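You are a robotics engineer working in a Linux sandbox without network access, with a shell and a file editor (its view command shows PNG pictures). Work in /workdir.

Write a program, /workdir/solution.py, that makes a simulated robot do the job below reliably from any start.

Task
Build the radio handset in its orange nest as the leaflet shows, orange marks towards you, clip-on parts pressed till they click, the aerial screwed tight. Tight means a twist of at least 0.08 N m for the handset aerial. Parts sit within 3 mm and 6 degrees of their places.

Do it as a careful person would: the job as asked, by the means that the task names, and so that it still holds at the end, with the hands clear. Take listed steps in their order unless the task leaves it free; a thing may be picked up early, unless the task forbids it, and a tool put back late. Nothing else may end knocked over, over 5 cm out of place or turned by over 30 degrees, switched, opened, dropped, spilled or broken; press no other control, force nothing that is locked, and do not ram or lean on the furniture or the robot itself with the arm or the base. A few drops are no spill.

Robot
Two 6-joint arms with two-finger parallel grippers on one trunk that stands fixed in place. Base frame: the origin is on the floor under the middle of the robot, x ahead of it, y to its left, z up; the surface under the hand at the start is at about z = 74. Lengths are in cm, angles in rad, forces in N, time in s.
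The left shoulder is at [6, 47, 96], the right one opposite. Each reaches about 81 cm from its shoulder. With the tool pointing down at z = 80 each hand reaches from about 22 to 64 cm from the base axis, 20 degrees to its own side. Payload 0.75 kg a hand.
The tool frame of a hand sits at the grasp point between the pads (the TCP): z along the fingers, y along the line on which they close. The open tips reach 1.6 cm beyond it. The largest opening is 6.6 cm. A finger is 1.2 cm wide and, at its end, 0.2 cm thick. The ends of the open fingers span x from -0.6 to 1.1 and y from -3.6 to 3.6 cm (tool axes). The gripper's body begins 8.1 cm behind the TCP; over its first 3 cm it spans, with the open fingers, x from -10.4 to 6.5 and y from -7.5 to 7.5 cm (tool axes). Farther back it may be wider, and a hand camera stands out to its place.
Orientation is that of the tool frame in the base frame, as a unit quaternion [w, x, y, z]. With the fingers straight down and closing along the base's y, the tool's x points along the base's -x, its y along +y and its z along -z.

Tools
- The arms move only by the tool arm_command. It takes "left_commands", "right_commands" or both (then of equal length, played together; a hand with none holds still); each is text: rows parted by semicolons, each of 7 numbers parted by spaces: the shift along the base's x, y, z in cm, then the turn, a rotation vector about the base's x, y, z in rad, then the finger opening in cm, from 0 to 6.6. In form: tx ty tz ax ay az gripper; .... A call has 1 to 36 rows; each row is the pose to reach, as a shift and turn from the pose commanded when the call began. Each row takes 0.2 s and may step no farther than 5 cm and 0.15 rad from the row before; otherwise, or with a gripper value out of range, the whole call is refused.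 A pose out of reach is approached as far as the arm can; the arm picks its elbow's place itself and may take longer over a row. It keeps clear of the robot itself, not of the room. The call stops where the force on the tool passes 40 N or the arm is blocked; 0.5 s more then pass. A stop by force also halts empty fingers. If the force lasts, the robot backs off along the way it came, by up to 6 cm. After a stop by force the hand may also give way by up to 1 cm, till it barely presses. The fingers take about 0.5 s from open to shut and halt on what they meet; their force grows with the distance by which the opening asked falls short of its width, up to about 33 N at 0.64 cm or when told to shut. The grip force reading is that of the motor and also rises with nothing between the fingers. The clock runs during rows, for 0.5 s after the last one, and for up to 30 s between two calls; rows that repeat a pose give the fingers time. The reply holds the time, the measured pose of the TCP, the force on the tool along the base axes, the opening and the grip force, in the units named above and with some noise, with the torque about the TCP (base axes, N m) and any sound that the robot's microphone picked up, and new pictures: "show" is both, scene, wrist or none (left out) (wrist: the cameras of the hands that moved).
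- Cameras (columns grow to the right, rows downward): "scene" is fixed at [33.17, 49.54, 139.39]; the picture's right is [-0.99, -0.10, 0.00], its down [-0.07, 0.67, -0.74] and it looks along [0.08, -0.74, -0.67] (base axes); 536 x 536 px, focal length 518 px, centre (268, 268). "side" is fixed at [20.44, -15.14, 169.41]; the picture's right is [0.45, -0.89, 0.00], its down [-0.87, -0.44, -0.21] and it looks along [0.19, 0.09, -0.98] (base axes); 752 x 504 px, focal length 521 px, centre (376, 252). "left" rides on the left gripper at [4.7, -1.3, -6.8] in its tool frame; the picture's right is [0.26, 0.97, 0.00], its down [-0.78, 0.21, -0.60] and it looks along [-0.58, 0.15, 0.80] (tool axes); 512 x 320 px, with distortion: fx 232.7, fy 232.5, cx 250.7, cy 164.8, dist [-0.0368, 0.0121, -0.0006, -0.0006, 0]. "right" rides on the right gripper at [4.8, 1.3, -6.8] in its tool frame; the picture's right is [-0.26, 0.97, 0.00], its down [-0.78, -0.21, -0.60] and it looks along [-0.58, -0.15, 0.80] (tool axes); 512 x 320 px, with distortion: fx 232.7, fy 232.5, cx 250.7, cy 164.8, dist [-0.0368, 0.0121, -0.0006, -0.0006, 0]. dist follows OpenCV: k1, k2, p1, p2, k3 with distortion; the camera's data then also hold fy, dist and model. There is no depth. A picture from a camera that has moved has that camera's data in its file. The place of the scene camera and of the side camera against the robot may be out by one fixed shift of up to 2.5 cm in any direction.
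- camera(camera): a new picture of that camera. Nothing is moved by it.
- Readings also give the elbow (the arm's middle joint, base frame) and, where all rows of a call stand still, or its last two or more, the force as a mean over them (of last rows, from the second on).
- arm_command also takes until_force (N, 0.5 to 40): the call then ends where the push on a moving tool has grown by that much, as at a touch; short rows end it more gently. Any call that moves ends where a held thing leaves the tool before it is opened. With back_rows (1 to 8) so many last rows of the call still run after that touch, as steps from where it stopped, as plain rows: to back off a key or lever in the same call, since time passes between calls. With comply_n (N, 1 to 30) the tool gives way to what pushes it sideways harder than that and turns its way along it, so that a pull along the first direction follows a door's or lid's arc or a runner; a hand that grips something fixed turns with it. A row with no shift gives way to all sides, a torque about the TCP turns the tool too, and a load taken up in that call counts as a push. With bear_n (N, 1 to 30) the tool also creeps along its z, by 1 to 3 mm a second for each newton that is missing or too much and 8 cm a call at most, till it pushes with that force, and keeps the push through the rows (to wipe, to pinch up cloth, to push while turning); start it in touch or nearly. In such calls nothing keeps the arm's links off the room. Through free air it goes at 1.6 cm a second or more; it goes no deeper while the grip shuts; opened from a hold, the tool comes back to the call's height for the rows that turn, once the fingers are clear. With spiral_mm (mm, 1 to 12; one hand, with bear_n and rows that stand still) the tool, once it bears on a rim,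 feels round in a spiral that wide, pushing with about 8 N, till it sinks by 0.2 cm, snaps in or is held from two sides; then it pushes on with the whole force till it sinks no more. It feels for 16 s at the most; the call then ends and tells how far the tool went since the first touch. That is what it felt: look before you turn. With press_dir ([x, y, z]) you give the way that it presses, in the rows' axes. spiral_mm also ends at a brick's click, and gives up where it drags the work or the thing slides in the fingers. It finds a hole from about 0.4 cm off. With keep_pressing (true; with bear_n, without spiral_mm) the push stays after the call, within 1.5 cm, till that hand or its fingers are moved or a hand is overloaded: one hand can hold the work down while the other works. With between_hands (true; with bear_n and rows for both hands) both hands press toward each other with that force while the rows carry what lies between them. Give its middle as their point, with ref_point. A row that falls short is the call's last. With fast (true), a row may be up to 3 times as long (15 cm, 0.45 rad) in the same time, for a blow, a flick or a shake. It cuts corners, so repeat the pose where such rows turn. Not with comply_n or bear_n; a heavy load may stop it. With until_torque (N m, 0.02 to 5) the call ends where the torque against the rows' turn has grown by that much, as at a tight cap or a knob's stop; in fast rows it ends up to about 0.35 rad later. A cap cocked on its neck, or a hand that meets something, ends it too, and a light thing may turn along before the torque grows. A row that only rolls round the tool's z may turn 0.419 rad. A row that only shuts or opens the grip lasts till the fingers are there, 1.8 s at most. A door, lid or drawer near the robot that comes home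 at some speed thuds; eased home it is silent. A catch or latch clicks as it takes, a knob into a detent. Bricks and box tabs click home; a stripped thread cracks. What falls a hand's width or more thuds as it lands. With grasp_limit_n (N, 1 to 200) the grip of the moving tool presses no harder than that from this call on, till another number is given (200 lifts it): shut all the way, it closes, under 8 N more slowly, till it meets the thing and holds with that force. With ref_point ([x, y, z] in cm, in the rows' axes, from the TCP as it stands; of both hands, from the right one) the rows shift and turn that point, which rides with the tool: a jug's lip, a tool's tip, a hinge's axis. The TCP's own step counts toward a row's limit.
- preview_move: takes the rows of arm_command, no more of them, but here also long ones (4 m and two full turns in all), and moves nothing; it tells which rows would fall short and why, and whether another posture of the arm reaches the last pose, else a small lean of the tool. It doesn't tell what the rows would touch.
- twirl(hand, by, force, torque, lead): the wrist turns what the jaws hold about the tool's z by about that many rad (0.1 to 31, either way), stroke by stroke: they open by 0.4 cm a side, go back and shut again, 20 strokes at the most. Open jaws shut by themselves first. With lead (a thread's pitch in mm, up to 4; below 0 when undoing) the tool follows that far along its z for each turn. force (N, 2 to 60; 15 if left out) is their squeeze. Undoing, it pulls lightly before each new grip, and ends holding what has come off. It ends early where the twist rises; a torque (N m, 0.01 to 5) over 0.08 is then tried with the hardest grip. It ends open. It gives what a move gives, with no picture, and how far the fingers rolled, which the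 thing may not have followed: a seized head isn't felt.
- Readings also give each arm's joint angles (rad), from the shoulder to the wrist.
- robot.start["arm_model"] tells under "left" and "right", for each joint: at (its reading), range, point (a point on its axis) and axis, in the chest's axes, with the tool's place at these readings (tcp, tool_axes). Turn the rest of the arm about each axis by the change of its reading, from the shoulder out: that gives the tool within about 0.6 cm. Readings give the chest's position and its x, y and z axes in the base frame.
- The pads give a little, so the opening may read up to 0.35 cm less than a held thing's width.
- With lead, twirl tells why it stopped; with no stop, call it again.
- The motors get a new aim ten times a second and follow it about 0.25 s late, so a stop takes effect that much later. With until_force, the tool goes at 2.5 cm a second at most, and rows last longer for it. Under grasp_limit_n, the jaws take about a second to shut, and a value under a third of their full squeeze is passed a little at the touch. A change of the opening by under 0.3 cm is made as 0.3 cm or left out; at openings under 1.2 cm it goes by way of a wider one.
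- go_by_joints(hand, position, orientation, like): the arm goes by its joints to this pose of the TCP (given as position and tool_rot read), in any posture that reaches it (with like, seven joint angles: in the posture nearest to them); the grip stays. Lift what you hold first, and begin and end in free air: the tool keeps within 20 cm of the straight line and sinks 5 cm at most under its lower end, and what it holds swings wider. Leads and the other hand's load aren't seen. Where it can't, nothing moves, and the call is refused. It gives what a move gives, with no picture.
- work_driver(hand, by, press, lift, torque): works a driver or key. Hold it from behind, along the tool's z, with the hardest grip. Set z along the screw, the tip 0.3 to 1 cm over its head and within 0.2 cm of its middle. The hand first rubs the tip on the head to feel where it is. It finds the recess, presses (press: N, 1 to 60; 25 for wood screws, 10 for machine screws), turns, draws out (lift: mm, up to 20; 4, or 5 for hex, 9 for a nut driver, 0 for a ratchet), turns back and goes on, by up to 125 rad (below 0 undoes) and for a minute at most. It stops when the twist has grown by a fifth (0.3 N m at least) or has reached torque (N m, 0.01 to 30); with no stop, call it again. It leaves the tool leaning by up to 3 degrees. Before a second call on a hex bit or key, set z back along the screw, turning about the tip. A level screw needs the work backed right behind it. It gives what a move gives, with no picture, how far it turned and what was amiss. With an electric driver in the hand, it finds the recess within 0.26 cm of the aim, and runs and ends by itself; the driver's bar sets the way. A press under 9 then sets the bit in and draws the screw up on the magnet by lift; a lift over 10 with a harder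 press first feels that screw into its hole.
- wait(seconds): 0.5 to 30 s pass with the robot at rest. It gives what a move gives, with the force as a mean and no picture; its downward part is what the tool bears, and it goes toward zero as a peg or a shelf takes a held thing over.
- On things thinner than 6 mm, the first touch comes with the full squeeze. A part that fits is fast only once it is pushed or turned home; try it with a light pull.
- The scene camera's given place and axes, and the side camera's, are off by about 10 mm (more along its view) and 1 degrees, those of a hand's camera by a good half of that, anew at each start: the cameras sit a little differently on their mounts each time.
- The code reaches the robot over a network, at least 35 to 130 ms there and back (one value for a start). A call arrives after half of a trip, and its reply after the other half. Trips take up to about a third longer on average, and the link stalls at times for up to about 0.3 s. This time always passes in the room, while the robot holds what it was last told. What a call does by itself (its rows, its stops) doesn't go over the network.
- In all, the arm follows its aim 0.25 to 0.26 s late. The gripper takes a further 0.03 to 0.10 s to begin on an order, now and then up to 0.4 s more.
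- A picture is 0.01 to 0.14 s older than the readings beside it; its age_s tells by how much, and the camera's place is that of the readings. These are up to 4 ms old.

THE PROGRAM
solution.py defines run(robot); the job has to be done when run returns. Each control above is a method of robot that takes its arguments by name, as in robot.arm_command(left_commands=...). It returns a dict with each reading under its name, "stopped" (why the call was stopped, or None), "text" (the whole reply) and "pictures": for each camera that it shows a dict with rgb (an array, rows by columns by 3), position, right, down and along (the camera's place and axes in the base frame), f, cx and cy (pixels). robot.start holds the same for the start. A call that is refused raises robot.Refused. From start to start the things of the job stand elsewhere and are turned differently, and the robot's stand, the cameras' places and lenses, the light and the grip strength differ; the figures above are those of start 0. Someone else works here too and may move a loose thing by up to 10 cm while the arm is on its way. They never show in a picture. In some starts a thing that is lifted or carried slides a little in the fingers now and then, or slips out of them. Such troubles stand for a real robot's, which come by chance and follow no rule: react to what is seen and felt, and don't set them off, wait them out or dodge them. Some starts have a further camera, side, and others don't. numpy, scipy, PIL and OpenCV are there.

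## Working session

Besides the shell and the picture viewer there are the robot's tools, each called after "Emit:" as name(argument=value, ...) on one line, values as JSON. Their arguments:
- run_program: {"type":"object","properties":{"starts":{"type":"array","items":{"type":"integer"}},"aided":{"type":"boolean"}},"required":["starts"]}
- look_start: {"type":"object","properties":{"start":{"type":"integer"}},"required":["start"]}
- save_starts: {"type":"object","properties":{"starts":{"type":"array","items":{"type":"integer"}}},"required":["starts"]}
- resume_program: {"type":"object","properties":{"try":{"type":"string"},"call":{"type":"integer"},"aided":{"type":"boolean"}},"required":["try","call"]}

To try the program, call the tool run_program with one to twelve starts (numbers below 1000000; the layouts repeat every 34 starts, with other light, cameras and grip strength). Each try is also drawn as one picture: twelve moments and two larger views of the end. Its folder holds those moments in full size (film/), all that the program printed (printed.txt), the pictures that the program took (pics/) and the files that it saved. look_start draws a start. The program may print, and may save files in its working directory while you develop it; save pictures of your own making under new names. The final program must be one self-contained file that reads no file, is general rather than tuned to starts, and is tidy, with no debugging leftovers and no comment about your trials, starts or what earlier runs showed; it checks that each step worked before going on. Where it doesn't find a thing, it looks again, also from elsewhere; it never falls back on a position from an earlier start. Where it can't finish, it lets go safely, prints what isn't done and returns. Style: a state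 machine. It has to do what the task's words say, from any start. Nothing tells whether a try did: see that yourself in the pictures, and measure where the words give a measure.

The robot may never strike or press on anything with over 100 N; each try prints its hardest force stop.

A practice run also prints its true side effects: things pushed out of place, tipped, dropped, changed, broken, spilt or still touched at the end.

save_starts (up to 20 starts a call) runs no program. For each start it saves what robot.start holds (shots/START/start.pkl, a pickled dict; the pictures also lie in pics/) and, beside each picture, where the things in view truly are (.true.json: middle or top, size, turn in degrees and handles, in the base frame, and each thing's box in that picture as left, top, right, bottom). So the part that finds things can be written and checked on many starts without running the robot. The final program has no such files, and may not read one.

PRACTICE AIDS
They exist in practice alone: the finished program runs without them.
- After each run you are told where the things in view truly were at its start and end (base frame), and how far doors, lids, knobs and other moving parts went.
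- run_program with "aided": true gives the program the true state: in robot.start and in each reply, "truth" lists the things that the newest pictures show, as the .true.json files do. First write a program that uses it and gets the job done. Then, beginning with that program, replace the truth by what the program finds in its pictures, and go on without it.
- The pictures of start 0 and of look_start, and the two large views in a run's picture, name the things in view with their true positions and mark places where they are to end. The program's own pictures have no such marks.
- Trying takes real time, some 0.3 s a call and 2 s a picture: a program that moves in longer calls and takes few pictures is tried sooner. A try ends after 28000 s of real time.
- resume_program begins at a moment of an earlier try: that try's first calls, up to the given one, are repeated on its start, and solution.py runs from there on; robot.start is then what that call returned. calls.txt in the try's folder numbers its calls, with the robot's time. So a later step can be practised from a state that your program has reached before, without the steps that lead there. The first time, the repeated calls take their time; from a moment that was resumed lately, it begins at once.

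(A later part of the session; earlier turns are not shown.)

```bash
cd /workdir; cat src/70_work.py
```

```text
# ---------------------------------------------------------------- taking parts up and fitting them


def note(*words):
    print(*words)


def bell(offset, spread):
    return np.exp(-0.5 * (offset / spread) ** 2) / spread


class Seeker:
    """Where to set a part down next, given where it has been blocked and how the arm tends to miss."""

    SPAN = np.linspace(-0.4, 0.4, 41)
    PLACES = np.stack(np.meshgrid(SPAN, SPAN), -1)

    def __init__(self, doubt):
        far = np.linalg.norm(self.PLACES, axis=-1)
        self.chances = bell(far, doubt) + 0.15 * bell(far, 2.5 * doubt)
        self.drift, self.wanted = np.zeros(2), np.zeros(2)

    def aim(self):
        self.wanted = self.PLACES.reshape(-1, 2)[cv2.GaussianBlur(self.chances, (0, 0), 2.2).argmax()]
        return self.wanted - self.drift

    def landed(self, place):
        self.drift += 0.5 * np.clip(place - self.wanted, -0.2, 0.2)

    def blocked(self, place):
        self.chances *= 1 - 0.85 * np.exp(-(np.linalg.norm(self.PLACES - place, axis=-1) / 0.08) ** 4)


class Worker(Looker):
    """What the hands can do with a part."""

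    def __init__(self, robot):
        super().__init__(robot)
        self.pad_gives = []

    def reach_for(self, hand, part, move):
        """Brings the open fingers round a part, with a last look on the way; gives the tool's goal."""
        view = hand.travel(part.pose @ move.reach @ shift(z=-STANDOFF), self.scene.relief(), move.opening, look=True)
        if self.see(view, part) < 0.35:
            part.doubted = True
            raise Setback(f'the {part.name} is not where it was')
        goal, relief = part.pose @ move.reach, self.scene.relief(without=[part])
        if not np.isfinite(hand.postures(goal[None])[1] + relief.crowding(goal[None], move.grasp.width, move.opening - 0.3, 0.0)):
            raise Setback(f'there is no room to take the {part.name} so')
        hand.glide(goal @ shift(z=-0.7), 1.2)
        hand.learn(goal @ shift(z=-0.7))
        hand.glide(goal, hand.SLOW)
        hand.settle(goal, 0.15, tries=2)
        if np.linalg.norm(hand.miss(goal)) > 0.7:
            hand.arm.lost, part.sure = True, False
            raise Setback(f'the fingers do not get round the {part.name}')
        return goal

    def take(self, hand, part, move):
        """Grips a part. The crystal's two long sides look alike; if the grip shows them swapped, it is let go again."""
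        goal, grasp = self.reach_for(hand, part, move), move.grasp
        note('   miss', hand.miss(goal).round(2))
        hand.grip(0.0, grasp.hold.squeeze)
        give = grasp.width - hand.arm.width
        note('   width', hand.arm.width, 'of', grasp.width, 'miss', hand.miss(goal).round(2), hand.arm.reply[hand.side + '_gripper_force'])
        missed = not -0.2 < give < min(0.45, 0.7 * grasp.width)
        swapped = (part.name == 'crystal' and grasp.width > 1 and not missed
                   and (hand.arm.width + np.median(self.pad_gives or 0.11) > 1.35) != (grasp.width > 1.35))
        if missed or swapped:
            hand.grip(move.opening)
            if swapped:
                part.local, part.ends_alike = part.local @ part.about_middle(ON_EDGE), True
            self.scene.put(part, self.scene.nest, part.pose, spreads(part.pose, np.eye(3), 0.04, 0.15))
            part.sure = self.see(hand.glide(hand.pose @ shift(z=-STANDOFF), look=True), part) > 0.4 and swapped
            if missed:
                raise Setback(f'the fingers did not close on the {part.name}')
            return False
        if part.name in ('case', 'battery', 'board'):
            self.pad_gives.append(give)
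        pose = nudge(hand.pose, gap(hand.pose, goal) * [0, 1, 0, 1, 0, 1]) @ inverse(grasp.pose)
        self.scene.put(part, hand, pose, np.zeros((6, 6)))
        hand.load, hand.held_width, hand.load_shares = part, hand.arm.width, []
        hand.may_have_slid(1.0)
        return True

    def lift(self, hand):
        self.see(hand.glide(raised(hand.pose, 1.5), look=True), hand.load)

    def tool_for(self, hand, target, like):
        """The tool pose, nearest to like, at which the load lies at the target."""
        part = hand.load
        return part.nearest(target, like @ part.local) @ inverse(part.local)

    def let_go(self, hand, play, bearing=0.0):
        """Opens the fingers with the arm at ease, or still bearing down a little, lest it pull a clip open as it springs back."""
        hand.arm.lean = np.zeros(6)
        hand.press(TIP * Z, bearing)
        hand.grip(min(WIDEST, hand.arm.width + 0.2 + 2 * play))
        hand.load = None

    def put_down(self, hand, move):
        part = hand.load
        view = hand.travel(raised(self.tool_for(hand, move.target, move.drop), 1.5), self.scene.relief(), look=True)
        hand.may_have_slid(0.5)
        self.see(view, part)
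        goal = self.tool_for(hand, move.target, move.drop)
        hand.glide(raised(goal, -0.15), hand.SLOW)
        note('   miss', hand.miss(goal).round(2))
        pose = part.pose
        self.let_go(hand, PLAY)
        self.scene.lay(part, pose)
        part.sure = self.see(hand.glide(hand.pose @ shift(z=-STANDOFF), look=True), part) > 0.4 and not part.faint

    def put_aside(self, hand, grasp):
        """Lays the load down as it is held, where it is easiest to take on to its seat from."""
        part, relief = hand.load, self.scene.relief()
        held = Planner(part, [hand], 0.5, [Grasp(inverse(part.local), grasp.width, grasp.hold, 0.0)])
        steady = part.rests + (UPSIDE_DOWN,) * (part.name == 'crystal')
        for (rests, height), homes in product(((steady, 0.0), (steady, 0.3), (steady, 0.7), ([part.pose[:3, :3]], 1.2)), held.HOMES):
            moves = [move for stop in held.stops(relief, homes, rests, height) if np.isfinite((move := held.link(stop, stop)).cost)]
            if moves:
                break
        else:
            raise Setback(f'there is nowhere to lay the {part.name} down')
        onward = Planner(part, list(self.hands.values()))
        seat = onward.rate(self.scene.seat_of(part), relief, seat=True)
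        self.put_down(hand, min(moves, key=lambda move: move.cost / 2 + min(onward.link(onward.rate(move.target, relief), seat).cost, 30)))

    def turn_over(self, hand, grasp):
        """The crystal's ends look alike, but only one clicks in: this one is taken out and laid down as the wrong one."""
        part = hand.load
        part.local, part.ends_alike = part.local @ part.about_middle(UPSIDE_DOWN if part.pose[2, 2] > 0 else UPRIGHT), False
        hand.may_have_slid(1.5)
        self.see(hand.glide(raised(hand.pose, 2.5), look=True), part)
        self.put_aside(hand, grasp)

    def hover(self, hand, goal):
        """The lowest pose over the goal in which hand and load are well clear of all things."""
        return raised(goal, max(0, 1.1 - self.scene.relief().headroom(goal[None], hand.points(), 0.8)[0]))

    def vantage(self, hand, goal):
        """A pose near the goal from which the camera sees the load's host, and the load against a ground that is unlike it."""
        part, view = hand.load, hand.blank(hand.arm.width)
        host, across = self.scene.named[part.host], unit(goal[:3, 1] * [1, 1, 0])
        held = visible_edges(view, part.shape, view.sees(part)).points
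        choices = []
        for x, y in ((0, 0), (0, 4), (0, -4), (0, 6), (0, -6), (3, 0), (-3, 0), (5, 0), (-5, 0)):
            pose = self.hover(hand, shift(*(y * across + x * np.cross(Z, across))) @ goal)
            camera = pose @ hand.calibration.mount
            back = inverse(camera)
            screens = [(body.shape, back @ (pose @ body.local if body is part else body.pose))
                       for body in self.scene.others(view, host) if body is part or body.fitted]
            worth = min(len(visible_edges(view, host.shape, back @ host.pose, screens).index), 200)
            if part.name == 'button' and len(held):
                eye, points = apply(inverse(host.pose), camera[:3, 3]), apply(inverse(host.pose) @ pose @ part.local, held)
                worth -= 150 * host.shape.hides(eye, eye + 4 * (points - eye)).mean()
            choices.append((worth - 8 * np.linalg.norm((pose - goal)[:3, 3]) - 20 * hand.postures(pose[None], 0)[1][0], pose))
        return max(choices, key=lambda choice: choice[0])[1]

    def line_up(self, hand, move):
        """Looks at the load and its host, and brings the load to just over its seat."""
        part = hand.load

        def above():
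            return raised(self.tool_for(hand, self.scene.seat_of(part) @ shift(x=part.slack / 2), move.drop), part.entry + 0.85)

        spot = self.vantage(hand, above())
        note('   vantage', (spot - above())[:3, 3].round(1))
        view = hand.travel(spot, self.scene.relief(), look=True)
        hand.may_have_slid(0.6)
        self.see(view, part)
        hover = self.hover(hand, above())
        if np.linalg.norm((hover - hand.pose)[:2, 3]) > 1:
            over = line(hand.pose, hover, 12)
            top = max(self.hover(hand, pose)[2, 3] for pose in over)
            way = [over[0], *(raised(pose, top - pose[2, 3]) for pose in over), hover]
            self.see(hand.run(hand.joints_along(way), 1.5, look=True), part)
        height = hand.miss(above())[2]
        if height > 1:
            hand.glide(self.hover(hand, above()))
            view = hand.glide(above(), 0.8, look=height > 2.5)
            if view:
                self.see(view, part)
        if len(hand.load_shares) > 1 and max(hand.load_shares) < 0.4 and len(part.mishaps) < 4 and not part.faint:
            raise Setback(f'the {part.name} does not lie in the fingers as it should')
        return raised(above(), -part.entry - 0.85)

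    def peck(self, hand, goal, seeker):
        """Sets the load down lightly at the most promising place; gives how far from its seat it rests, and how far it slid."""
        part = hand.load
        foot = part.local[:3, 3]
        hand.land(shift(*seeker.aim()) @ raised(goal, part.entry - 0.15), 1.0)
        first = hand.miss(goal, foot)
        seeker.landed(first[:2])
        if first[2] > part.entry + 0.6 or np.linalg.norm(first[:2]) > 1.0:
            raise Setback(f'the {part.name} is held up well short of its seat')
        hand.press(foot, 10)
        note('   peck', seeker.wanted.round(2), first.round(2), hand.miss(goal, foot).round(2), hand.arm.force, hand.arm.clicked, hand.arm.width)
        miss = hand.miss(goal, foot)
        return miss, np.linalg.norm((miss - first)[:2])

    def seek(self, hand, move):
        """Tries place after place till the load sinks in and, if it can be pressed hard enough, clicks."""
        part = hand.load
        foot = part.local[:3, 3]
        hand.arm.clicked = False
        for doubt, pecks in ((0.05, 7), (0.08, 14)):
            goal, seeker, highest = self.line_up(hand, move), Seeker(doubt), -np.inf
            if move.grasp.hold.squeeze < FULL_SQUEEZE:
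                hand.grip(0.0)
            for _ in range(pecks):
                miss, slide = self.peck(hand, goal, seeker)
                highest = max(highest, min(miss[2], part.entry + 0.3))
                sunk = miss[2] < max(0.75 * part.entry, highest - 0.2)
                if part.joint == 'loose' and sunk and (miss[2] < 0.12 or np.linalg.norm(miss[:2]) < 0.15):
                    return self.take_up_slack(hand, goal)
                if part.joint == 'thread' and sunk:
                    part.caught = True
                    return
                if part.joint == 'clip' and (sunk and slide < 0.32 or hand.arm.clicked):
                    if self.clip(hand, goal, foot, (16, 22, 28, 33), 0.3):
                        return
                    end = hand.miss(goal, foot)
                    if end[2] < (0.2 if part.faint else -0.08) and np.linalg.norm((end - miss)[:2]) < 0.4:
                        return
                seeker.blocked(miss[:2])
        raise Setback(f'the {part.name} does not go in')

    def take_up_slack(self, hand, goal):
        """Slides a load that has slack in its pocket up to the wall at its seat."""
        part = hand.load
        if part.slack:
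            hand.press(part.local[:3, 3], 7, -8 * part.pose[:3, 0])
            note('   slid', hand.miss(goal, part.local[:3, 3]).round(2), hand.arm.force)

    def clip(self, hand, goal, point, forces, most_slide=np.inf):
        """Presses ever harder till a click is heard, unless the point goes too deep or slides off."""
        start = hand.miss(goal, point)
        for force in forces:
            miss = hand.miss(goal, point)
            if hand.arm.clicked or miss[2] < -0.35 or np.linalg.norm((miss - start)[:2]) > most_slide:
                break
            hand.press(point, force)
            note('   press', force, hand.miss(goal, point).round(2), hand.arm.force, hand.arm.clicked)
        return hand.arm.clicked

    def sweep(self, hand, pose, axis):
        """The turns of the tool about the axis between which a stroke is to run, clockwise from above."""
        angles = np.linspace(-2, 2, 41)
        tools = np.array([spun(pose, angle, axis) for angle in angles])
        joints, cost = hand.postures(tools, 3)
        cost += 0.01 * np.abs(angles)
        cost[np.abs(joints - np.unwrap(joints, axis=0) - (joints - np.unwrap(joints, axis=0))[20]).max(axis=1) > 1] = np.inf
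        cost[np.isinf(self.scene.relief().crowding(tools, hand.arm.width, hand.arm.width + 0.9))] += 10
        low = high = 20
        while high - low < 14 and min(cost[low - 1], cost[high + 1]) < max(cost[20] + 1, 2 if high - low > 6 else 9):
            low, high = (low - 1, high) if cost[low - 1] <= cost[high + 1] else (low, high + 1)
        if high - low < 3:
            raise Setback(f'the {hand.side} hand has no room to turn')
        return angles[high], angles[low]

    def screw(self, hand):
        """Runs the load down stroke by stroke, and ends with short, firm ones; tells whether it was felt to be tight.

        Each stroke bears down, to keep the handset in its nest, and balks where the twist stops it or has grown. Jolts in the
        nest inch the battery along: the fingers shut from one side and turn drawing to the other, so that it keeps to its wall.
        """
        part, arm = hand.load, hand.arm
        pose, foot = hand.pose, part.local[:3, 3]
        axis, width, way = apply(pose, foot), arm.width, self.scene.named['case'].pose[:3, 0]
        first, last = self.sweep(hand, pose, axis)
        note('   sweep', first, last)
        start, firm, balks, trim, free = 0.0, False, 0, 0.15 * Z, []
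        while part.turned < THREAD + 12:
            before, force = raised(pose, hand.miss(pose, foot)[2]), -14 * Z if firm else -8 * Z - 3 * way
            hand.press(foot, -force[2])
            arm.send(hand.orbit(before, axis, start, last, force), 0.0, until_torque=0.14 + 0.04 * balks * (part.turned < THREAD))
            reached = rotvec(hand.pose[:3, :3] @ pose[:3, :3].T)[2]
            part.turned += start - reached
            felt = np.r_[hand.miss(pose, foot)[:2], arm.reply[hand.side + '_ft_torque'][2]]
            change = felt - np.median(free[-5:], axis=0) if len(free) > 1 else np.zeros(3)
            balked = bool(arm.reply['stopped']) or change[2] > 0.09 or part.turned > THREAD and np.linalg.norm(change[:2]) > 0.3
            note('   stroke', round(start - reached, 2), round(part.turned, 1), felt.round(2), change.round(2), hand.miss(before, foot)[2].round(2), arm.force, 'firm' * int(firm), 'balked' * int(balked))
            balks = balks + 1 if balked and firm else 0
            if balks >= (2 if part.turned > THREAD + 0.8 else 4):
                return True
            if not (firm or balked) and start - reached > 0.2:
                free.append(felt)
            firm = balked or part.turned + first - last > THREAD + 0.2
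            start, aside = (min(first, last + 0.7), 0 * way) if firm else (first, 0.15 * way)
            ahead = aside + trim + 0.4 * firm * Z
            still, back = arm.aim_for(arm.joints, 0), hand.orbit(shift(*ahead) @ pose, axis + ahead, reached, start)
            arm.send([still, still, *back, back[-1]], [0.0] + [width + 0.85] * (len(back) + 2))
            trim = trim if firm else np.clip(trim - 0.4 * (hand.miss(pose, foot) - aside), -0.5, 0.6)
            note('   back', hand.miss(pose, foot).round(2))
            hand.settle(shift(*aside) @ spun(pose, start, axis), 0.2, foot, tries=4)
            hand.grip(0.0, 25 if firm else 13)
            note('   grip', hand.miss(pose, foot).round(2))
            if abs(arm.width - width) > 0.2:
                raise Setback(f'the fingers lost the {part.name}')
        return False

    def leave(self, hand):
        """Lets go of the load where it is, and looks at it from a little higher."""
        part = hand.load
        pose = part.nearest(self.scene.seat_of(part), part.pose)
        spread = (0.005, 0.04) if hand.arm.clicked else (0.03, 0.15)
        self.let_go(hand, SEAT_PLAY, 8.0 * hand.arm.clicked)
        self.scene.put(part, self.scene.nest, pose, spreads(pose, np.eye(3), *spread))
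        part.sure = False
        self.see(hand.glide(raised(hand.pose, 3.0), look=True), part)
        if hand.arm.lost:
            hand.arm.regain()
        note('   seated off', self.scene.offset(part).round(2))

    def push(self, hand, part, tries=3):
        """Presses the part down with the shut fingers till it clicks; each new try makes up for how far the last one slid."""
        spot = {'cover': (-1.6, 0.4, COVER_TOP), 'board': (-1, -0.3, BOARD_TOP)}.get(part.name)
        place = apply(part.pose, spot) if spot else np.r_[part.middle[:2], apply(part.pose, part.shape.hull)[:, 2].max()]
        cost, goal, tip = hand.touching(place, self.scene.relief(without=[part]))
        if np.isinf(cost):
            raise Setback(f'there is no room to press on the {part.name}')
        note('   push', cost.round(1), np.degrees(np.arcsin(goal[2, 0])).round())
        hand.travel(raised(goal, 2.0), self.scene.relief(), 0.0)
        trim = np.zeros(2)
        for _ in range(tries):
            hand.land(shift(*trim) @ goal, 1.0)
            note('   landed', hand.miss(goal, tip).round(2))
            if self.clip(hand, goal, tip, (14, 21, 27, 33)) or hand.miss(goal, tip)[2] < -0.35:
                break
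            trim = np.clip(trim - 0.8 * hand.miss(goal, tip)[:2], -0.3, 0.3)
        hand.glide(raised(hand.pose, 2.0))

    def sits(self, part):
        """Whether a part that has just been let go is seen at its seat, at once or at a closer look."""
        views = []
        while True:
            offset = self.scene.offset(part)
            if self.last_share > 0.4 and np.linalg.norm(offset[:3]) < 0.07 and np.linalg.norm(offset[3:] * [1, 1, 0.5]) < 0.22:
                sighting = self.finder.compare([self.last_view, *views[:-1]], part, [part.pose])
                note('   sits', round(sighting.merit, 2), round(sighting.lead, 2), part.alike(sighting.pose, part.pose))
                if part.joint == 'thread' or sighting.lead > 0.08 or len(views) == 2:
                    return part.joint == 'thread' or sighting.lead < 0.08 or part.alike(sighting.pose, part.pose)
            if len(views) == 2:
                return False
            views.append(self.close_look(part, part.pose, views))
            self.see(views[-1], part)

    def missing(self, parts):
        """Those of these fitted parts that cannot be seen at their seats."""
        views = []
        while parts and len(views) < 4:
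            views.append(self.close_look(parts[0], parts[0].pose, views))
            shares = self.scene.take_in(views[-1])
            note('   review', ' '.join(f'{other.name}:{share:.2f}' for other, share in shares.items()))
            parts = [part for part in parts if shares.get(part, 0) < 0.3]
        return parts

    def set_down(self, hand):
        """As a last resort: lowers the load on to whatever is under it and lets go."""
        if hand.holding:
            part = hand.load
            with suppress(Setback):
                hand.glide(raised(hand.pose, -self.scene.relief().headroom(hand.pose[None], hand.points(), 0.1)[0]), 0.3)
            self.scene.lose(part)
            self.let_go(hand, PLAY)
            hand.glide(raised(hand.pose, 5.0))

    def come_free(self, hand, move):
        """After a setback: leaves the hand empty and clear of all things."""
        part = hand.load
        if part and part.caught:
            self.leave(hand)
            if self.last_share < 0.3:
                self.scene.lose(part)
        elif part and not hand.holding:
            hand.load = None
            self.scene.lose(part)
        if self.scene.nest.known and self.scene.relief().headroom(hand.pose[None], hand.points(), 1.0)[0] < 3:
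            hand.glide(raised(hand.pose, 3.0))
        if hand.arm.lost:
            hand.arm.regain()
        if hand.load:
            self.put_aside(hand, move.grasp)
            part.sure = False
```

```bash
cd /workdir; cat src/80_build.py
```

```text
# ---------------------------------------------------------------- the job


class Step(Enum):
    SURVEY = auto()
    CHOOSE = auto()
    SEARCH = auto()
    LOCATE = auto()
    PLAN = auto()
    PICK = auto()
    LAY = auto()
    INSERT = auto()
    TURN_OVER = auto()
    SCREW = auto()
    RELEASE = auto()
    PRESS = auto()
    VERIFY = auto()
    REVIEW = auto()
    PRESS_AGAIN = auto()
    RECOVER = auto()
    FINISH = auto()
    DONE = auto()


class Job:
    """The state machine. Each step is a method that gives the next step, or raises a setback."""

    MOST_SETBACKS, MOST_PICKS, MOST_SEARCHES, MOST_DEAD_ENDS = 40, 16, 6, 6

    def __init__(self, robot):
        self.robot, self.worker = robot, Worker(robot)
        self.scene, self.foreman = self.worker.scene, Foreman(self.worker.scene, self.worker.hands)
        self.part = self.move = self.hand = None
        self.surveyed = self.last_move = self.home = self.tight = self.undone_clip = False
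        self.setbacks = self.recoveries = self.dead_ends = self.failed_picks = 0
        self.picks, self.searches, self.unclipped = Counter(), Counter(), []

    def advance(self, step):
        try:
            return getattr(self, step.name.lower())()
        except (Setback, self.robot.Refused) as trouble:
            print(f'Setback in {step.name}: {trouble}')
            self.setbacks += 1
            if step in (Step.PICK, Step.INSERT, Step.SCREW):
                self.part.mishaps.append(self.part.pose @ self.move.reach if step is Step.PICK else self.hand.pose)
            return Step.RECOVER if self.setbacks < self.MOST_SETBACKS else Step.FINISH

    def survey(self):
        worker = self.worker
        for hand in worker.hands.values():
            hand.arm.regain()
        views = [view for side in SIDES for view in worker.calibrate(side)]
        bench = worker.finder.region()
        worker.pick_out(worker.look_over(bench, 24, views, 12), self.scene.parts, bench)
        self.surveyed = True
        return Step.CHOOSE

    def choose(self):
        """What has to be found out before the next move. A part that is not due yet may stay lost for now."""
        loose = self.foreman.loose()
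        if self.unclipped:
            return Step.PRESS_AGAIN
        if not loose or any(hand.arm.popped for hand in self.worker.hands.values()):
            return Step.REVIEW
        for self.part in loose:
            if self.part.known and self.part.doubted:
                return Step.LOCATE
        self.part = loose[0]
        if self.picks[self.part] >= self.MOST_PICKS or not self.part.known and self.searches[self.part] >= self.MOST_SEARCHES:
            return Step.FINISH
        if not self.part.known or any(not part.known and self.searches[part] < 2 for part in loose):
            return Step.SEARCH
        return Step.PLAN if self.part.sure else Step.LOCATE

    def search(self):
        lost = [part for part in self.foreman.loose() if not part.known]
        self.searches.update(lost)
        self.worker.search(lost, max(self.searches[part] for part in lost))
        self.worker.false_leads = [(part, place) for part, place in self.worker.false_leads if part.known]
        return Step.CHOOSE

    def locate(self):
        part = self.part
        if self.worker.inspect(part):
            self.searches[part] = 0
            part.caught &= np.linalg.norm(self.scene.offset(part) * [3, 3, 0, 1, 1, 0.3]) < 0.6
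        else:
            self.give_up_place(f'The {part.name} is not where it was thought to be.')
        return Step.CHOOSE

    def give_up_place(self, reason):
        """The part is to be sought anew, and first elsewhere."""
        print(reason)
        self.worker.false_leads.append((self.part, self.part.middle))
        self.scene.lose(self.part)
        self.failed_picks = 0

    def plan(self):
        self.part, moves = self.foreman.next_moves({part for part, count in self.picks.items() if count > 3})
        note('   plan', self.part.name, [(move.side, round(float(move.cost), 1), round(float(np.degrees(np.arcsin(move.drop[2, 0]))))) for move in moves])
        self.dead_ends += not moves
        if self.dead_ends >= self.MOST_DEAD_ENDS:
            return Step.FINISH
        if (not moves or self.failed_picks >= 3) and self.part.merit < 0.58:
            self.give_up_place(f'The {self.part.name} cannot be taken from where it seems to be.')
            return Step.CHOOSE
        if not moves:
            return Step.LOCATE
        self.move, self.last_move = moves[0], len(moves) == 1
        return Step.PICK if self.part.sure else Step.LOCATE

    def pick(self):
        self.picks[self.part] += 1
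        self.failed_picks += 1
        self.hand = self.worker.hands[self.move.side]
        if not self.worker.take(self.worker.use(self.move.side), self.part, self.move):
            return Step.CHOOSE
        self.failed_picks = 0
        if self.part.caught:
            return Step.SCREW
        self.worker.lift(self.hand)
        return Step.INSERT if self.last_move else Step.LAY

    def lay(self):
        self.worker.put_down(self.hand, self.move)
        return Step.CHOOSE

    def insert(self):
        self.home = False
        try:
            self.worker.seek(self.hand, self.move)
        except Setback:
            if not (self.hand.holding and self.hand.arm.clicked):
                raise
        self.home = self.part.joint == 'loose' or self.part.joint == 'clip' and self.hand.arm.clicked
        return Step.TURN_OVER if self.part.name == 'crystal' and not self.home else Step.RELEASE

    def turn_over(self):
        self.worker.turn_over(self.hand, self.move.grasp)
        return Step.CHOOSE

    def screw(self):
        self.tight, self.home = self.worker.screw(self.hand), True
        return Step.RELEASE

    def release(self):
        """A thread that has only caught is gripped anew, in the way that is best for turning."""
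        self.worker.leave(self.hand)
        return Step.VERIFY if self.home else Step.CHOOSE if self.part.caught else Step.PRESS

    def press(self):
        try:
            self.worker.push(self.hand, self.part)
        except Setback:
            if not self.hand.arm.clicked:
                raise
            self.worker.come_free(self.hand, self.move)
        self.home = self.hand.arm.clicked
        return Step.VERIFY

    def verify(self):
        """A click shows that a clip is home; any other part has to be seen at its seat."""
        part = self.part
        part.fitted = self.home and (part.joint == 'clip' or self.worker.sits(part))
        if not part.fitted:
            part.sure = False
            raise Setback(f'the {part.name} is not home')
        print(f'The {part.name} is fitted.')
        return Step.CHOOSE

    def review(self):
        """Looks the handset over: at the end, and after a pop, which tells that a clip has come undone."""
        missing, popped = self.worker.missing(self.scene.exposed), False
        for hand in self.worker.hands.values():
            popped, hand.arm.popped = popped or hand.arm.popped, False
        for part in missing:
            print(f'The {part.name} is no longer at its seat.')
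            self.scene.lose(part)
        if popped and not missing:
            clips = [part for part in self.scene.exposed if part.joint == 'clip']
            self.unclipped, self.undone_clip = clips[-1:] + clips, True
        return Step.CHOOSE if self.unclipped or self.foreman.loose() else Step.FINISH

    def press_again(self):
        """Presses on one clip after the other, the last one fitted first and last, till the one that came undone clicks."""
        self.hand.arm.clicked = False
        self.worker.push(self.worker.use(self.hand.side), self.unclipped.pop())
        if self.hand.arm.clicked:
            self.unclipped, self.undone_clip = [], False
        return Step.CHOOSE

    def recover(self):
        self.recoveries += 1
        for hand in self.worker.hands.values():
            if self.recoveries > 2:
                self.worker.set_down(hand)
            self.worker.come_free(hand, self.move)
        self.recoveries = 0
        return Step.CHOOSE if self.surveyed else Step.SURVEY

    def finish(self):
        for side, hand in self.worker.hands.items():
            for action in (lambda: self.worker.come_free(hand, self.move), lambda: self.worker.set_down(hand), lambda: self.worker.park(side)):
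                with suppress(Setback, self.robot.Refused):
                    action()
        undone = [part.name for part in self.foreman.loose()]
        if undone:
            print(f'Not fitted: {", ".join(undone)}.')
        elif not self.tight:
            print('All parts are fitted, but the aerial was not felt to be tight.')
        elif self.undone_clip:
            print('All parts are fitted, but a clip that came undone was not heard to click again.')
        else:
            print('The handset is built.')
        return Step.DONE


def run(robot):
    job, step = Job(robot), Step.SURVEY
    while step is not Step.DONE:
        step = job.advance(step)
```

```bash
cd /workdir; cat src/55_motion.py src/40_arm.py src/75_order.py
```

```text
# ---------------------------------------------------------------- moving a hand


class HandView(View):
    """A picture from a hand's camera."""

    def __init__(self, picture, hand, width):
        super().__init__(picture)
        self.hand, self.joints, self.width = hand, hand.arm.joints, width
        block_fingers(self, hand.calibration.mount, self.width)

    @property
    def pose(self):
        return self.hand.calibration.tool(self.joints) @ self.hand.calibration.mount

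    def sees(self, body):
        """The body's pose in the camera's axes, as far as it is known."""
        return inverse(self.pose) @ body.pose


def line(start, goal, count):
    step = np.r_[rotvec(goal[:3, :3] @ start[:3, :3].T), (goal - start)[:3, 3]]
    return [frame(turn(k * step[:3]) @ start[:3, :3], start[:3, 3] + k * step[3:]) for k in np.linspace(0, 1, count)]


class Hand:
    """An arm with its gripper and camera, moved in true poses."""

    FAST, SLOW, TURN = 4.2, 0.5, 0.135

    def __init__(self, robot, side, belief):
        self.robot, self.side, self.belief = robot, side, belief
        self.arm = Arm(robot, side)
        view = View(robot.start['pictures'][side])
        mount, _ = find_mount(view, inverse(self.arm.linkage.tool(self.arm.joints)) @ view.told, self.arm.width)
        self.calibration = Calibration(self.arm.linkage, mount)
        belief.reset(self.calibration, np.diag(Calibration.SPREADS ** 2))
        self.load, self.held_width, self.load_shares = None, 0.0, []
        self.parking = frame(turn(-0.6 * SIDES[side] * Z) @ DOWN, (30, 43 * SIDES[side], 101))

    @property
    def pose(self):
        return self.calibration.tool(self.arm.joints)

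    def joints_for(self, tool):
        return np.clip(self.calibration.joints_for(tool), LOWEST - 0.05, HIGHEST + 0.05)

    def postures(self, tools, stiffness=2):
        """The readings at many tool poses and what speaks against each; stiffness weighs a stretched elbow."""
        joints = self.calibration.joints_for(tools, self.arm.joints)
        cost = strain(joints) + stiffness * np.maximum(0, 1.15 - joints[:, 2]) ** 2
        near = np.isfinite(cost) & (tools[:, 0, 3] < TRUNK[0] + 24)
        cost[near] += np.where(self.meets_trunk(joints[near]), np.inf, 0)
        return joints, cost

    def meets_trunk(self, joints):
        """Whether the gripper comes too near the trunk, there or at its standoff."""
        balls = placed(self.arm.linkage.tool(joints), np.vstack([BALLS[:, :3], BALLS[:, :3] - STANDOFF * Z]))
        return (np.linalg.norm(np.maximum(0, balls[..., ::2] - TRUNK), axis=-1) < np.tile(BALLS[:, 3], 2) + 1.3).any(axis=1)

    def joints_along(self, tools):
        path = np.unwrap([self.calibration.joints_for(tool) for tool in tools], axis=0)
        return np.clip(path, LOWEST - 0.05, HIGHEST + 0.05)

    def run(self, path, stride, opening=None, look=False):
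        """Goes along a dense path of joint angles, easing in and out, at most stride a row."""
        tools = [self.arm.linkage.tool(joints) for joints in path]
        steps = np.array([gap(a, b) for a, b in zip(tools, tools[1:])]).reshape(-1, 2, 3)
        lengths = np.maximum((np.linalg.norm(steps, axis=2) / [self.TURN, stride]).max(axis=1),
                             np.abs(np.diff(path, axis=0)).max(axis=1) / 0.16)
        marks = np.r_[0, np.cumsum(lengths)]
        speeds, ramp = np.ones(1), 1.5 + stride / 2
        while speeds.sum() < marks[-1] or speeds.max() * ramp > len(speeds) + 1:
            counts = np.arange(1, len(speeds) + 2)
            speeds = np.minimum(1, np.minimum(counts, counts[::-1]) / ramp)
        places = np.cumsum(speeds) * marks[-1] / speeds.sum()
        rows = np.array([np.interp(places, marks, angles) for angles in np.transpose(path)]).T
        if look:
            self.arm.follow([*rows, rows[-1]], opening, show='wrist')
        else:
            self.arm.follow(rows, opening)
        if self.load and not self.holding:
            raise Setback(f'the {self.load.name} has left the fingers')
        return self.view(self.arm.reply) if look else None

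    @property
    def holding(self):
        return self.load is not None and self.arm.width > max(0.5 * self.held_width, self.held_width - 0.9)

    def may_have_slid(self, amount):
        pads = apply(inverse(self.load.local), [PAD_X, 0, 1])
        self.belief.loosen(self.load, amount ** 2 * spreads(self.load.local, np.eye(3), (0.015, 0.035, 0.015), (0.15, 0.03, 0.12), pads))

    def view(self, reply):
        self.belief.drift(self.calibration, self.arm.joints)
        return HandView(reply['pictures'][self.side], self, self.arm.width)

    def swing(self, joints, look=False):
        """Goes straight by the joints; for free air only."""
        self.arm.bias /= 2
        return self.run(np.linspace(self.arm.joints, joints, 20), self.FAST, look=look)

    def glide(self, goal, stride=2.0, opening=None, look=False):
        """Goes in a straight line."""
        return self.run(self.joints_along(line(self.pose, goal, 8)), stride, opening, look)

    def points(self, opening=None):
        """Points on the gripper and its load, in the tool's axes."""
        groups = list(gripper_points(*np.sort([self.arm.width, opening or self.arm.width]).round(1)))
        return np.vstack(groups + ([apply(self.load.local, self.load.shape.table[::5, :3])] if self.load else []))

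    def travel(self, goal, relief, opening=None, look=False):
        """Goes up, over all things and down to the goal."""
        start, points = self.pose, self.points(opening)
        for rise in (0, 1.5, 3, 5, 7, 9, 12, 15):
            top = max(start[2, 3], goal[2, 3]) + rise
            up, down = (self.joints_along(line(pose, raised(pose, top - pose[2, 3]), 6)) for pose in (start, goal))
            over = np.linspace(up[-1], down[-1], 30)
            tools = np.array([self.calibration.tool(joints) for joints in over])
            if relief.headroom(tools, points, 1.5).min() > 1.5 and not self.meets_trunk(over[1:-1]).any():
                break
        self.arm.bias /= 2
        return self.run(np.vstack([up, over, down[::-1]]), self.FAST, opening, look)

    def miss(self, goal, point=(PAD_X, 0, TIP)):
        """How far a point of the tool is from where the goal wants it."""
        return apply(self.pose, point) - apply(goal, point)

    def learn(self, goal):
        """Makes up, from now on, for some of what the arm has missed a goal in free air by."""
        self.arm.bias = self.arm.bias + 0.4 * (self.arm.joints - self.joints_for(goal))

    def settle(self, goal, tolerance, point=(PAD_X, 0, TIP), tries=5):
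        for _ in range(tries):
            miss = self.miss(goal, point)
            if np.linalg.norm(miss * [1, 1, 0.5]) < tolerance:
                break
            self.arm.follow([self.joints_for(goal)])
            self.learn(goal)

    def land(self, goal, height):
        """Comes straight down on the goal from this height over it."""
        above = raised(goal, height)
        lift = raised(self.pose, above[2, 3] - self.pose[2, 3])
        way = [lift] * 2 if lift[2, 3] > self.pose[2, 3] + 0.3 else []
        way += [above] * 2 + [raised(goal, height * share) for share in (0.6, 0.3, 0.1, 0)]
        self.arm.follow(self.joints_along(way))

    def press(self, point, force, sideways=0 * X):
        """Pushes a point of the tool down, and perhaps sideways, with about these forces."""
        arm, joints = self.arm, self.arm.joints
        point = apply(arm.linkage.tool(joints), point)
        lean = np.clip(np.linalg.pinv(arm.linkage.jacobian(joints, point))[:, 3:] @ sideways / 0.03, -1, 1)
        aim = arm.aim_for(joints, lean) + arm.give(joints, sideways - force * Z, point)
        arm.send([arm.aim + (aim - arm.aim) * share for share in (0.5, 1, 1)])

    def orbit(self, pose, axis, start, end, force=0 * Z):
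        """The aims that take the tool round an upright axis, from one turn of the pose to another, pushing with a force."""
        angles = np.linspace(start, end, int(abs(end - start) / 0.13) + 2)
        path = self.joints_along([spun(pose, angle, axis) for angle in angles])
        return [self.arm.aim_for(joints, 0.6 * np.clip((joints - before) / 0.002, -1, 1)) + self.arm.give(joints, force)
                for before, joints in zip(path, path[1:])]

    def touching(self, place, relief):
        """How best to set the shut fingers on a place: the cost, the tool's pose, and the point of it that touches."""
        tools = np.array([frame(turn(yaw * Z) @ turn(tilt * Y) @ DOWN) for yaw in np.radians(np.arange(0, 360, 15))
                          for tilt in np.radians(np.arange(-40, 41, 8))])
        tips = np.outer(-0.45 * np.sign(tools[:, 2, 0]), X) + [PAD_X, 0, TIP]
        tools[:, :3, 3] = place - np.einsum('nij,nj->ni', tools[:, :3, :3], tips)
        joints, cost = self.postures(tools, 6)
        cost += 3 * tools[:, 2, 0] ** 2 + 0.3 * np.abs(joints - self.arm.joints).max(axis=1) + relief.crowding(tools, 0, 0, 1.3)
        return cost.min(), tools[cost.argmin()], tips[cost.argmin()]

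    def blank(self, width):
        """A view that only tells what the fingers hide when they are so far apart."""
        return HandView(self.robot.start['pictures'][self.side], self, width)

    def grip(self, opening, squeeze=FULL_SQUEEZE):
        self.arm.send([self.arm.aim], opening, grasp_limit_n=squeeze)

    def aimed(self, eyes, targets, azimuths):
        """The tool poses from which the camera sees the targets just beyond the fingertips, with these azimuths upwards."""
        along = unit(np.subtract(targets, eyes))
        right = unit(np.cross(along, spins(2, azimuths)[..., 0]))
        return frame(np.stack([right, np.cross(along, right), along], -1) @ turn(-0.2 * X), eyes) @ inverse(self.calibration.mount)

    def viewpoints(self, targets, distance, relief):
        """Tool poses that can be taken to see one of the targets from this far, and what speaks against each."""
        compass = np.arange(8) * np.pi / 4
        ways = [Z] + [unit(Z + lean * turn(bearing * Z) @ X) for lean in (0.35, 0.85) for bearing in compass]
        targets, ways, azimuths = map(np.array, zip(*product(targets, ways, compass)))
        tools = self.aimed(targets + distance * ways, targets, azimuths)
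        joints, costs = self.postures(tools, 1)
        keep = (costs < 4) & (tools[:, 2, 2] < -0.5)
        keep[keep] = relief.headroom(tools[keep], np.vstack(gripper_points(WIDEST, WIDEST))[::2], 2.0) > 2.0
        return tools[keep], costs[keep] + 0.25 * np.abs(joints[keep] - self.arm.joints).max(axis=1)
# ---------------------------------------------------------------- the arms

SIDES = {'left': 1, 'right': -1}
UPPER_ARM, FOREARM, HAND = np.array([5.955, 0, 30.0]), 30.0, 19.97
CRANK = np.arctan2(UPPER_ARM[0], UPPER_ARM[2])
LOWEST = np.array([-2.9, -1.7, CRANK + 0.27, -2.9, 0.25, -2.93])
HIGHEST = np.array([2.9, 1.225, 2.9, 2.9, 2.08, 2.93])
DOWN = np.diag([-1.0, 1.0, -1.0])
WIDEST = 6.6

# The joints are springs (N m per rad) that sag under the arm's weight and stick within a band (rad).
STIFFNESS = np.array([90.0, 225.0, 215.0, 48.0, 78.0, 20.0])
SAG_BY_TOOL = np.array([0, 0.15, 0.10, 0.35, 0.35, 0]) * 1e-3
SAG_BY_WRIST = np.array([0, 0.26, 0.23, 0, 0, 0]) * 1e-3
BAND = np.array([4.3, 2.5, 8.0, 1.5, 1.5, 3.5]) * 1e-3
BAND_BY_SAG = np.array([0, 0.5, 0, 0, 0, 0])


class Setback(Exception):
    """A step did not work out; the message says how."""


def strain(joints):
    """What speaks against postures; without bound where they cannot be taken."""
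    room = np.minimum(joints - LOWEST, HIGHEST - joints)
    cost = (np.maximum(0, 1 - room / [0.2, 0.2, 0.25, 0.3, 0.25, 0.25]) ** 2) @ [1, 2, 4, 2, 3, 1] + 0.15 * joints[..., 3] ** 2
    cost += 150 * np.maximum(0, 0.045 - room[..., 1])
    return np.where((room > 0).all(axis=-1), cost, np.inf)


def spins(axis, angles):
    """Rotations about the y (1) or z (2) axis."""
    out = np.zeros(np.shape(angles) + (3, 3))
    a, b = (axis + 1) % 3, (axis + 2) % 3
    out[..., axis, axis] = 1
    out[..., a, a] = out[..., b, b] = np.cos(angles)
    out[..., b, a] = np.sin(angles)
    out[..., a, b] = -out[..., b, a]
    return out


class Linkage:
    """The geometry of one arm: waist, shoulder, elbow, forearm roll, wrist pitch, wrist roll."""

    def __init__(self, side, chest):
        self.shoulder = np.asarray(chest, float) + [6.0, 47.0 * SIDES[side], 0]
        self.signs = np.where([1, 0, 0, 1, 0, 1], -SIDES[side], 1)

    def chain(self, joints):
        """The tool's pose, and a point on and the direction of each joint's axis."""
        rotation, place, points, axes = np.eye(3), self.shoulder + 0 * joints[..., :3], [], []
        links = (0 * Z, UPPER_ARM, 0 * Z, FOREARM * Z, 0 * Z, HAND * Z)
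        for axis, sign, angle, link in zip((2, 1, 1, 2, 1, 2), self.signs, np.transpose(joints), links):
            rotation = rotation @ spins(axis, sign * angle)
            points.append(place)
            axes.append(sign * rotation[..., axis])
            place = place + rotation @ link
        return frame(rotation, place), np.array(points), np.array(axes)

    def tool(self, joints):
        return self.chain(joints)[0]

    def jacobian(self, joints, point=None):
        """How the tool turns, and how a point on it shifts, for each joint (base axes)."""
        tool, points, axes = self.chain(joints)
        return np.c_[axes, np.cross(axes, (tool[:3, 3] if point is None else point) - points)].T

    def solve(self, poses):
        """Joint angles for one tool pose or many; out of reach, the elbow comes out straight."""
        wrist = poses[..., :3, 3] - HAND * poses[..., :3, 2] - self.shoulder
        upper = np.linalg.norm(UPPER_ARM)
        bend = np.arccos(np.clip(((wrist ** 2).sum(axis=-1) - upper ** 2 - FOREARM ** 2) / (2 * upper * FOREARM), -1, 1))
        waist = np.arctan2(wrist[..., 1], wrist[..., 0])
        lean = (np.arctan2(np.hypot(wrist[..., 0], wrist[..., 1]), wrist[..., 2])
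                - np.arctan2(FOREARM * np.sin(bend), upper + FOREARM * np.cos(bend)))
        rest = np.swapaxes(spins(2, waist) @ spins(1, lean + bend), -1, -2) @ poses[..., :3, :3]
        return self.signs * np.stack([waist, lean - CRANK, bend + CRANK, np.arctan2(rest[..., 1, 2], rest[..., 0, 2]),
                                      np.arccos(np.clip(rest[..., 2, 2], -1, 1)),
                                      np.arctan2(rest[..., 2, 1], -rest[..., 2, 0])], -1)

    def sag(self, joints):
        tool, points, axes = self.chain(joints)
        return (SAG_BY_TOOL * np.cross(tool[:3, 3] - points, axes)[:, 2]
                + SAG_BY_WRIST * np.cross(points[4] - points, axes)[:, 2])


class Arm:
    """Moves one arm in the joint angles that its motors read, making up for sag and friction."""

    def __init__(self, robot, side):
        self.robot, self.side = robot, side
        self.linkage = Linkage(side, robot.start['chest position'])
        self.bias, self.lean = np.zeros(6), np.zeros(6)
        self.aim, self.opening = None, WIDEST
        self.clicked, self.popped, self.lost = False, False, True
        self.read(robot.start)

    def read(self, reply):
        self.reply = reply
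        joints = np.delete(reply[self.side + '_joint angles'], 2)
        missing = reply[self.side + '_position'] - self.linkage.tool(joints)[:3, 3]
        self.joints = joints + np.linalg.pinv(self.linkage.jacobian(joints)[3:]) @ missing
        self.width = reply[self.side + '_width']
        self.force = np.array(reply.get(self.side + '_mean force', reply[self.side + '_wrist_force']), float)
        self.clicked |= any(word in str(reply.get('heard')) for word in ('snap', 'click'))
        self.popped |= 'pop' in str(reply.get('heard'))

    def regain(self):
        """Makes the commanded pose known again; for free air only."""
        aim = np.clip(self.joints - self.linkage.sag(self.joints), LOWEST - 0.1, HIGHEST + 0.1)
        pose = self.linkage.tool(aim)
        self.aim, self.bias, self.lean = aim, np.zeros(6), np.zeros(6)
        with suppress(self.robot.Refused):
            self.read(self.robot.go_by_joints(hand=self.side, position=pose[:3, 3].tolist(), like=np.insert(aim, 2, 0).tolist(),
                                              orientation=np.roll(Rotation.from_matrix(pose[:3, :3]).as_quat(), 1).tolist()))
            self.lost = False

    def aim_for(self, joints, lean):
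        sag = self.linkage.sag(joints)
        return joints - sag - self.bias + lean * (BAND + BAND_BY_SAG * np.abs(sag))

    def send(self, aims, openings=None, **options):
        """Commands these joint angles, a row each, or more rows where the step is too long for one."""
        rows, before = [], self.aim
        for aim, opening in zip(aims, np.broadcast_to(self.opening if openings is None else openings, len(aims))):
            step = np.linalg.norm(gap(self.linkage.tool(before), self.linkage.tool(aim)).reshape(2, 3), axis=1)
            count = int(max(step / [0.145, 4.8])) + 1
            rows += [(before + (aim - before) * k / count, opening) for k in range(1, count + 1)]
            before = aim
        while rows:
            now, rows = rows[:36], rows[36:]
            origin = self.linkage.tool(self.aim)
            poses = [self.linkage.tool(aim) for aim, _ in now]
            text = ';'.join(' '.join(f'{number:.5f}' for number in (*(pose - origin)[:3, 3],
                                                                    *rotvec(pose[:3, :3] @ origin[:3, :3].T), opening))
                            for pose, (_, opening) in zip(poses, now))
            self.read(self.robot.arm_command(**{self.side + '_commands': text}, **({} if rows else options)))
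            self.aim, self.opening = now[-1]
            if why := self.reply['stopped'] or 'out of reach' * (f'{self.side} hand out of reach' in self.reply['text']):
                self.aim, self.lost = self.aim_for(self.joints, 0), True
                if 'until_torque' in options and 'torque' in why:
                    return
                raise Setback(f'the {self.side} arm was stopped: {why}')

    def follow(self, path, openings=None, **options):
        """Goes through these joint angles, leaning on each joint the way that it has to go."""
        aims, before = [], self.joints
        for joints in path:
            self.lean = np.clip(self.lean + (joints - before) / 0.001, -1, 1)
            aims.append(self.aim_for(joints, self.lean))
            before = joints
        self.send(aims, openings, **options)

    def give(self, joints, force, point=None, torque=(0, 0, 0)):
        """By how much the joints yield when the tool pushes with this force at a point."""
        return self.linkage.jacobian(joints, point).T @ np.r_[torque, np.asarray(force) / 100] / STIFFNESS
# ---------------------------------------------------------------- what to move next


class Foreman:
    """Chooses the next move: that of the part that is due, unless another has to be shifted first."""

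    def __init__(self, scene, hands):
        self.scene, self.hands = scene, list(hands.values())
        self.outlooks = {}

    def loose(self):
        return [part for part in self.scene.parts if not part.fitted]

    def relief_for(self, part):
        """How things will stand when the part is due, but for the loose ones."""
        index = self.scene.parts.index(part)
        return self.scene.relief(without=self.scene.parts[index:], fitted=self.scene.parts[:index])

    def chain(self, part, slack):
        """The moves that take the due part to its seat, or any other there by way of a free place on the table."""
        scene, later = self.scene, None if part is self.loose()[0] else self.relief_for(part)
        return Planner(part, self.hands, slack).chain(part.pose, scene.relief(without=[part]), scene.seat_of(part), later)

    def gets_shut_in(self, part):
        """Whether the part can be taken up now, but hardly once the handset has grown."""
        if np.linalg.norm(part.middle - self.scene.nest.middle) > 20:
            return False
        planner, (place, later) = Planner(part, self.hands), self.outlooks.get(part, (np.zeros(3), 0))
        if np.linalg.norm(place - part.middle) > 0.7:
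            _, later = self.outlooks[part] = part.middle, planner.ease(part.pose, self.relief_for(part))
        return later > 12 and planner.ease(part.pose, self.scene.relief(without=self.loose())) < min(later - 6, 30)

    def in_the_way(self, part, slack):
        """The loose parts that make it hard to take this one up or to fit it, the worst first."""
        planner, seat = Planner(part, self.hands, slack), self.scene.seat_of(part)

        def hardship(*gone):
            relief = self.scene.relief(without=[part, *gone])
            return min(planner.ease(part.pose, relief), 50) + min(planner.rate(seat, relief, seat=True).costs.min(), 50)

        def distance(other):
            return min(np.linalg.norm(apply(other.pose, other.shape.table[::8, :3]) - place, axis=1).min() for place in (part.middle, seat[:3, 3]))

        near = sorted((other for other in self.loose() if other is not part and other.known and distance(other) < 13), key=distance)
        now, best = hardship(), hardship(*near)
        if best > now - planner.REGRASP:
            return []
        return sorted(near, key=lambda other: min(hardship(other), now - 1) + 0.01 * distance(other) - 0.5 * (hardship(*(set(near) - {other})) > best + 1))

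    def moves_for(self, part, spared):
        """The part and its moves, or one that is in its way and the moves of that; None if there is no way."""
        for slack in (1.0, 0.3, 0.05):
            chain = self.chain(part, slack)
            if not chain or sum(move.cost for move in chain) > 16:
                for other in self.in_the_way(part, slack)[:3]:
                    if other not in spared and (moves := self.chain(other, slack)):
                        return other, moves
            if chain:
                return part, chain
        return None

    def next_moves(self, spared=()):
        """A part, and the moves that take it to its seat, if there is a way; the spared parts are not shifted before they are due."""
        due, *later = self.loose()
        if due.caught:
            planner = Planner(due, self.hands, 0.5)
            seat = planner.rate(due.pose, self.scene.relief(without=[due]), seat=True)
            return due, [move for move in [planner.link(seat, seat)] if np.isfinite(move.cost)]
        urgent = [part for part in later if part.known and part not in spared and self.gets_shut_in(part)]
        for part in (*urgent, due):
            if found := self.moves_for(part, spared):
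                return found
        return due, []
```

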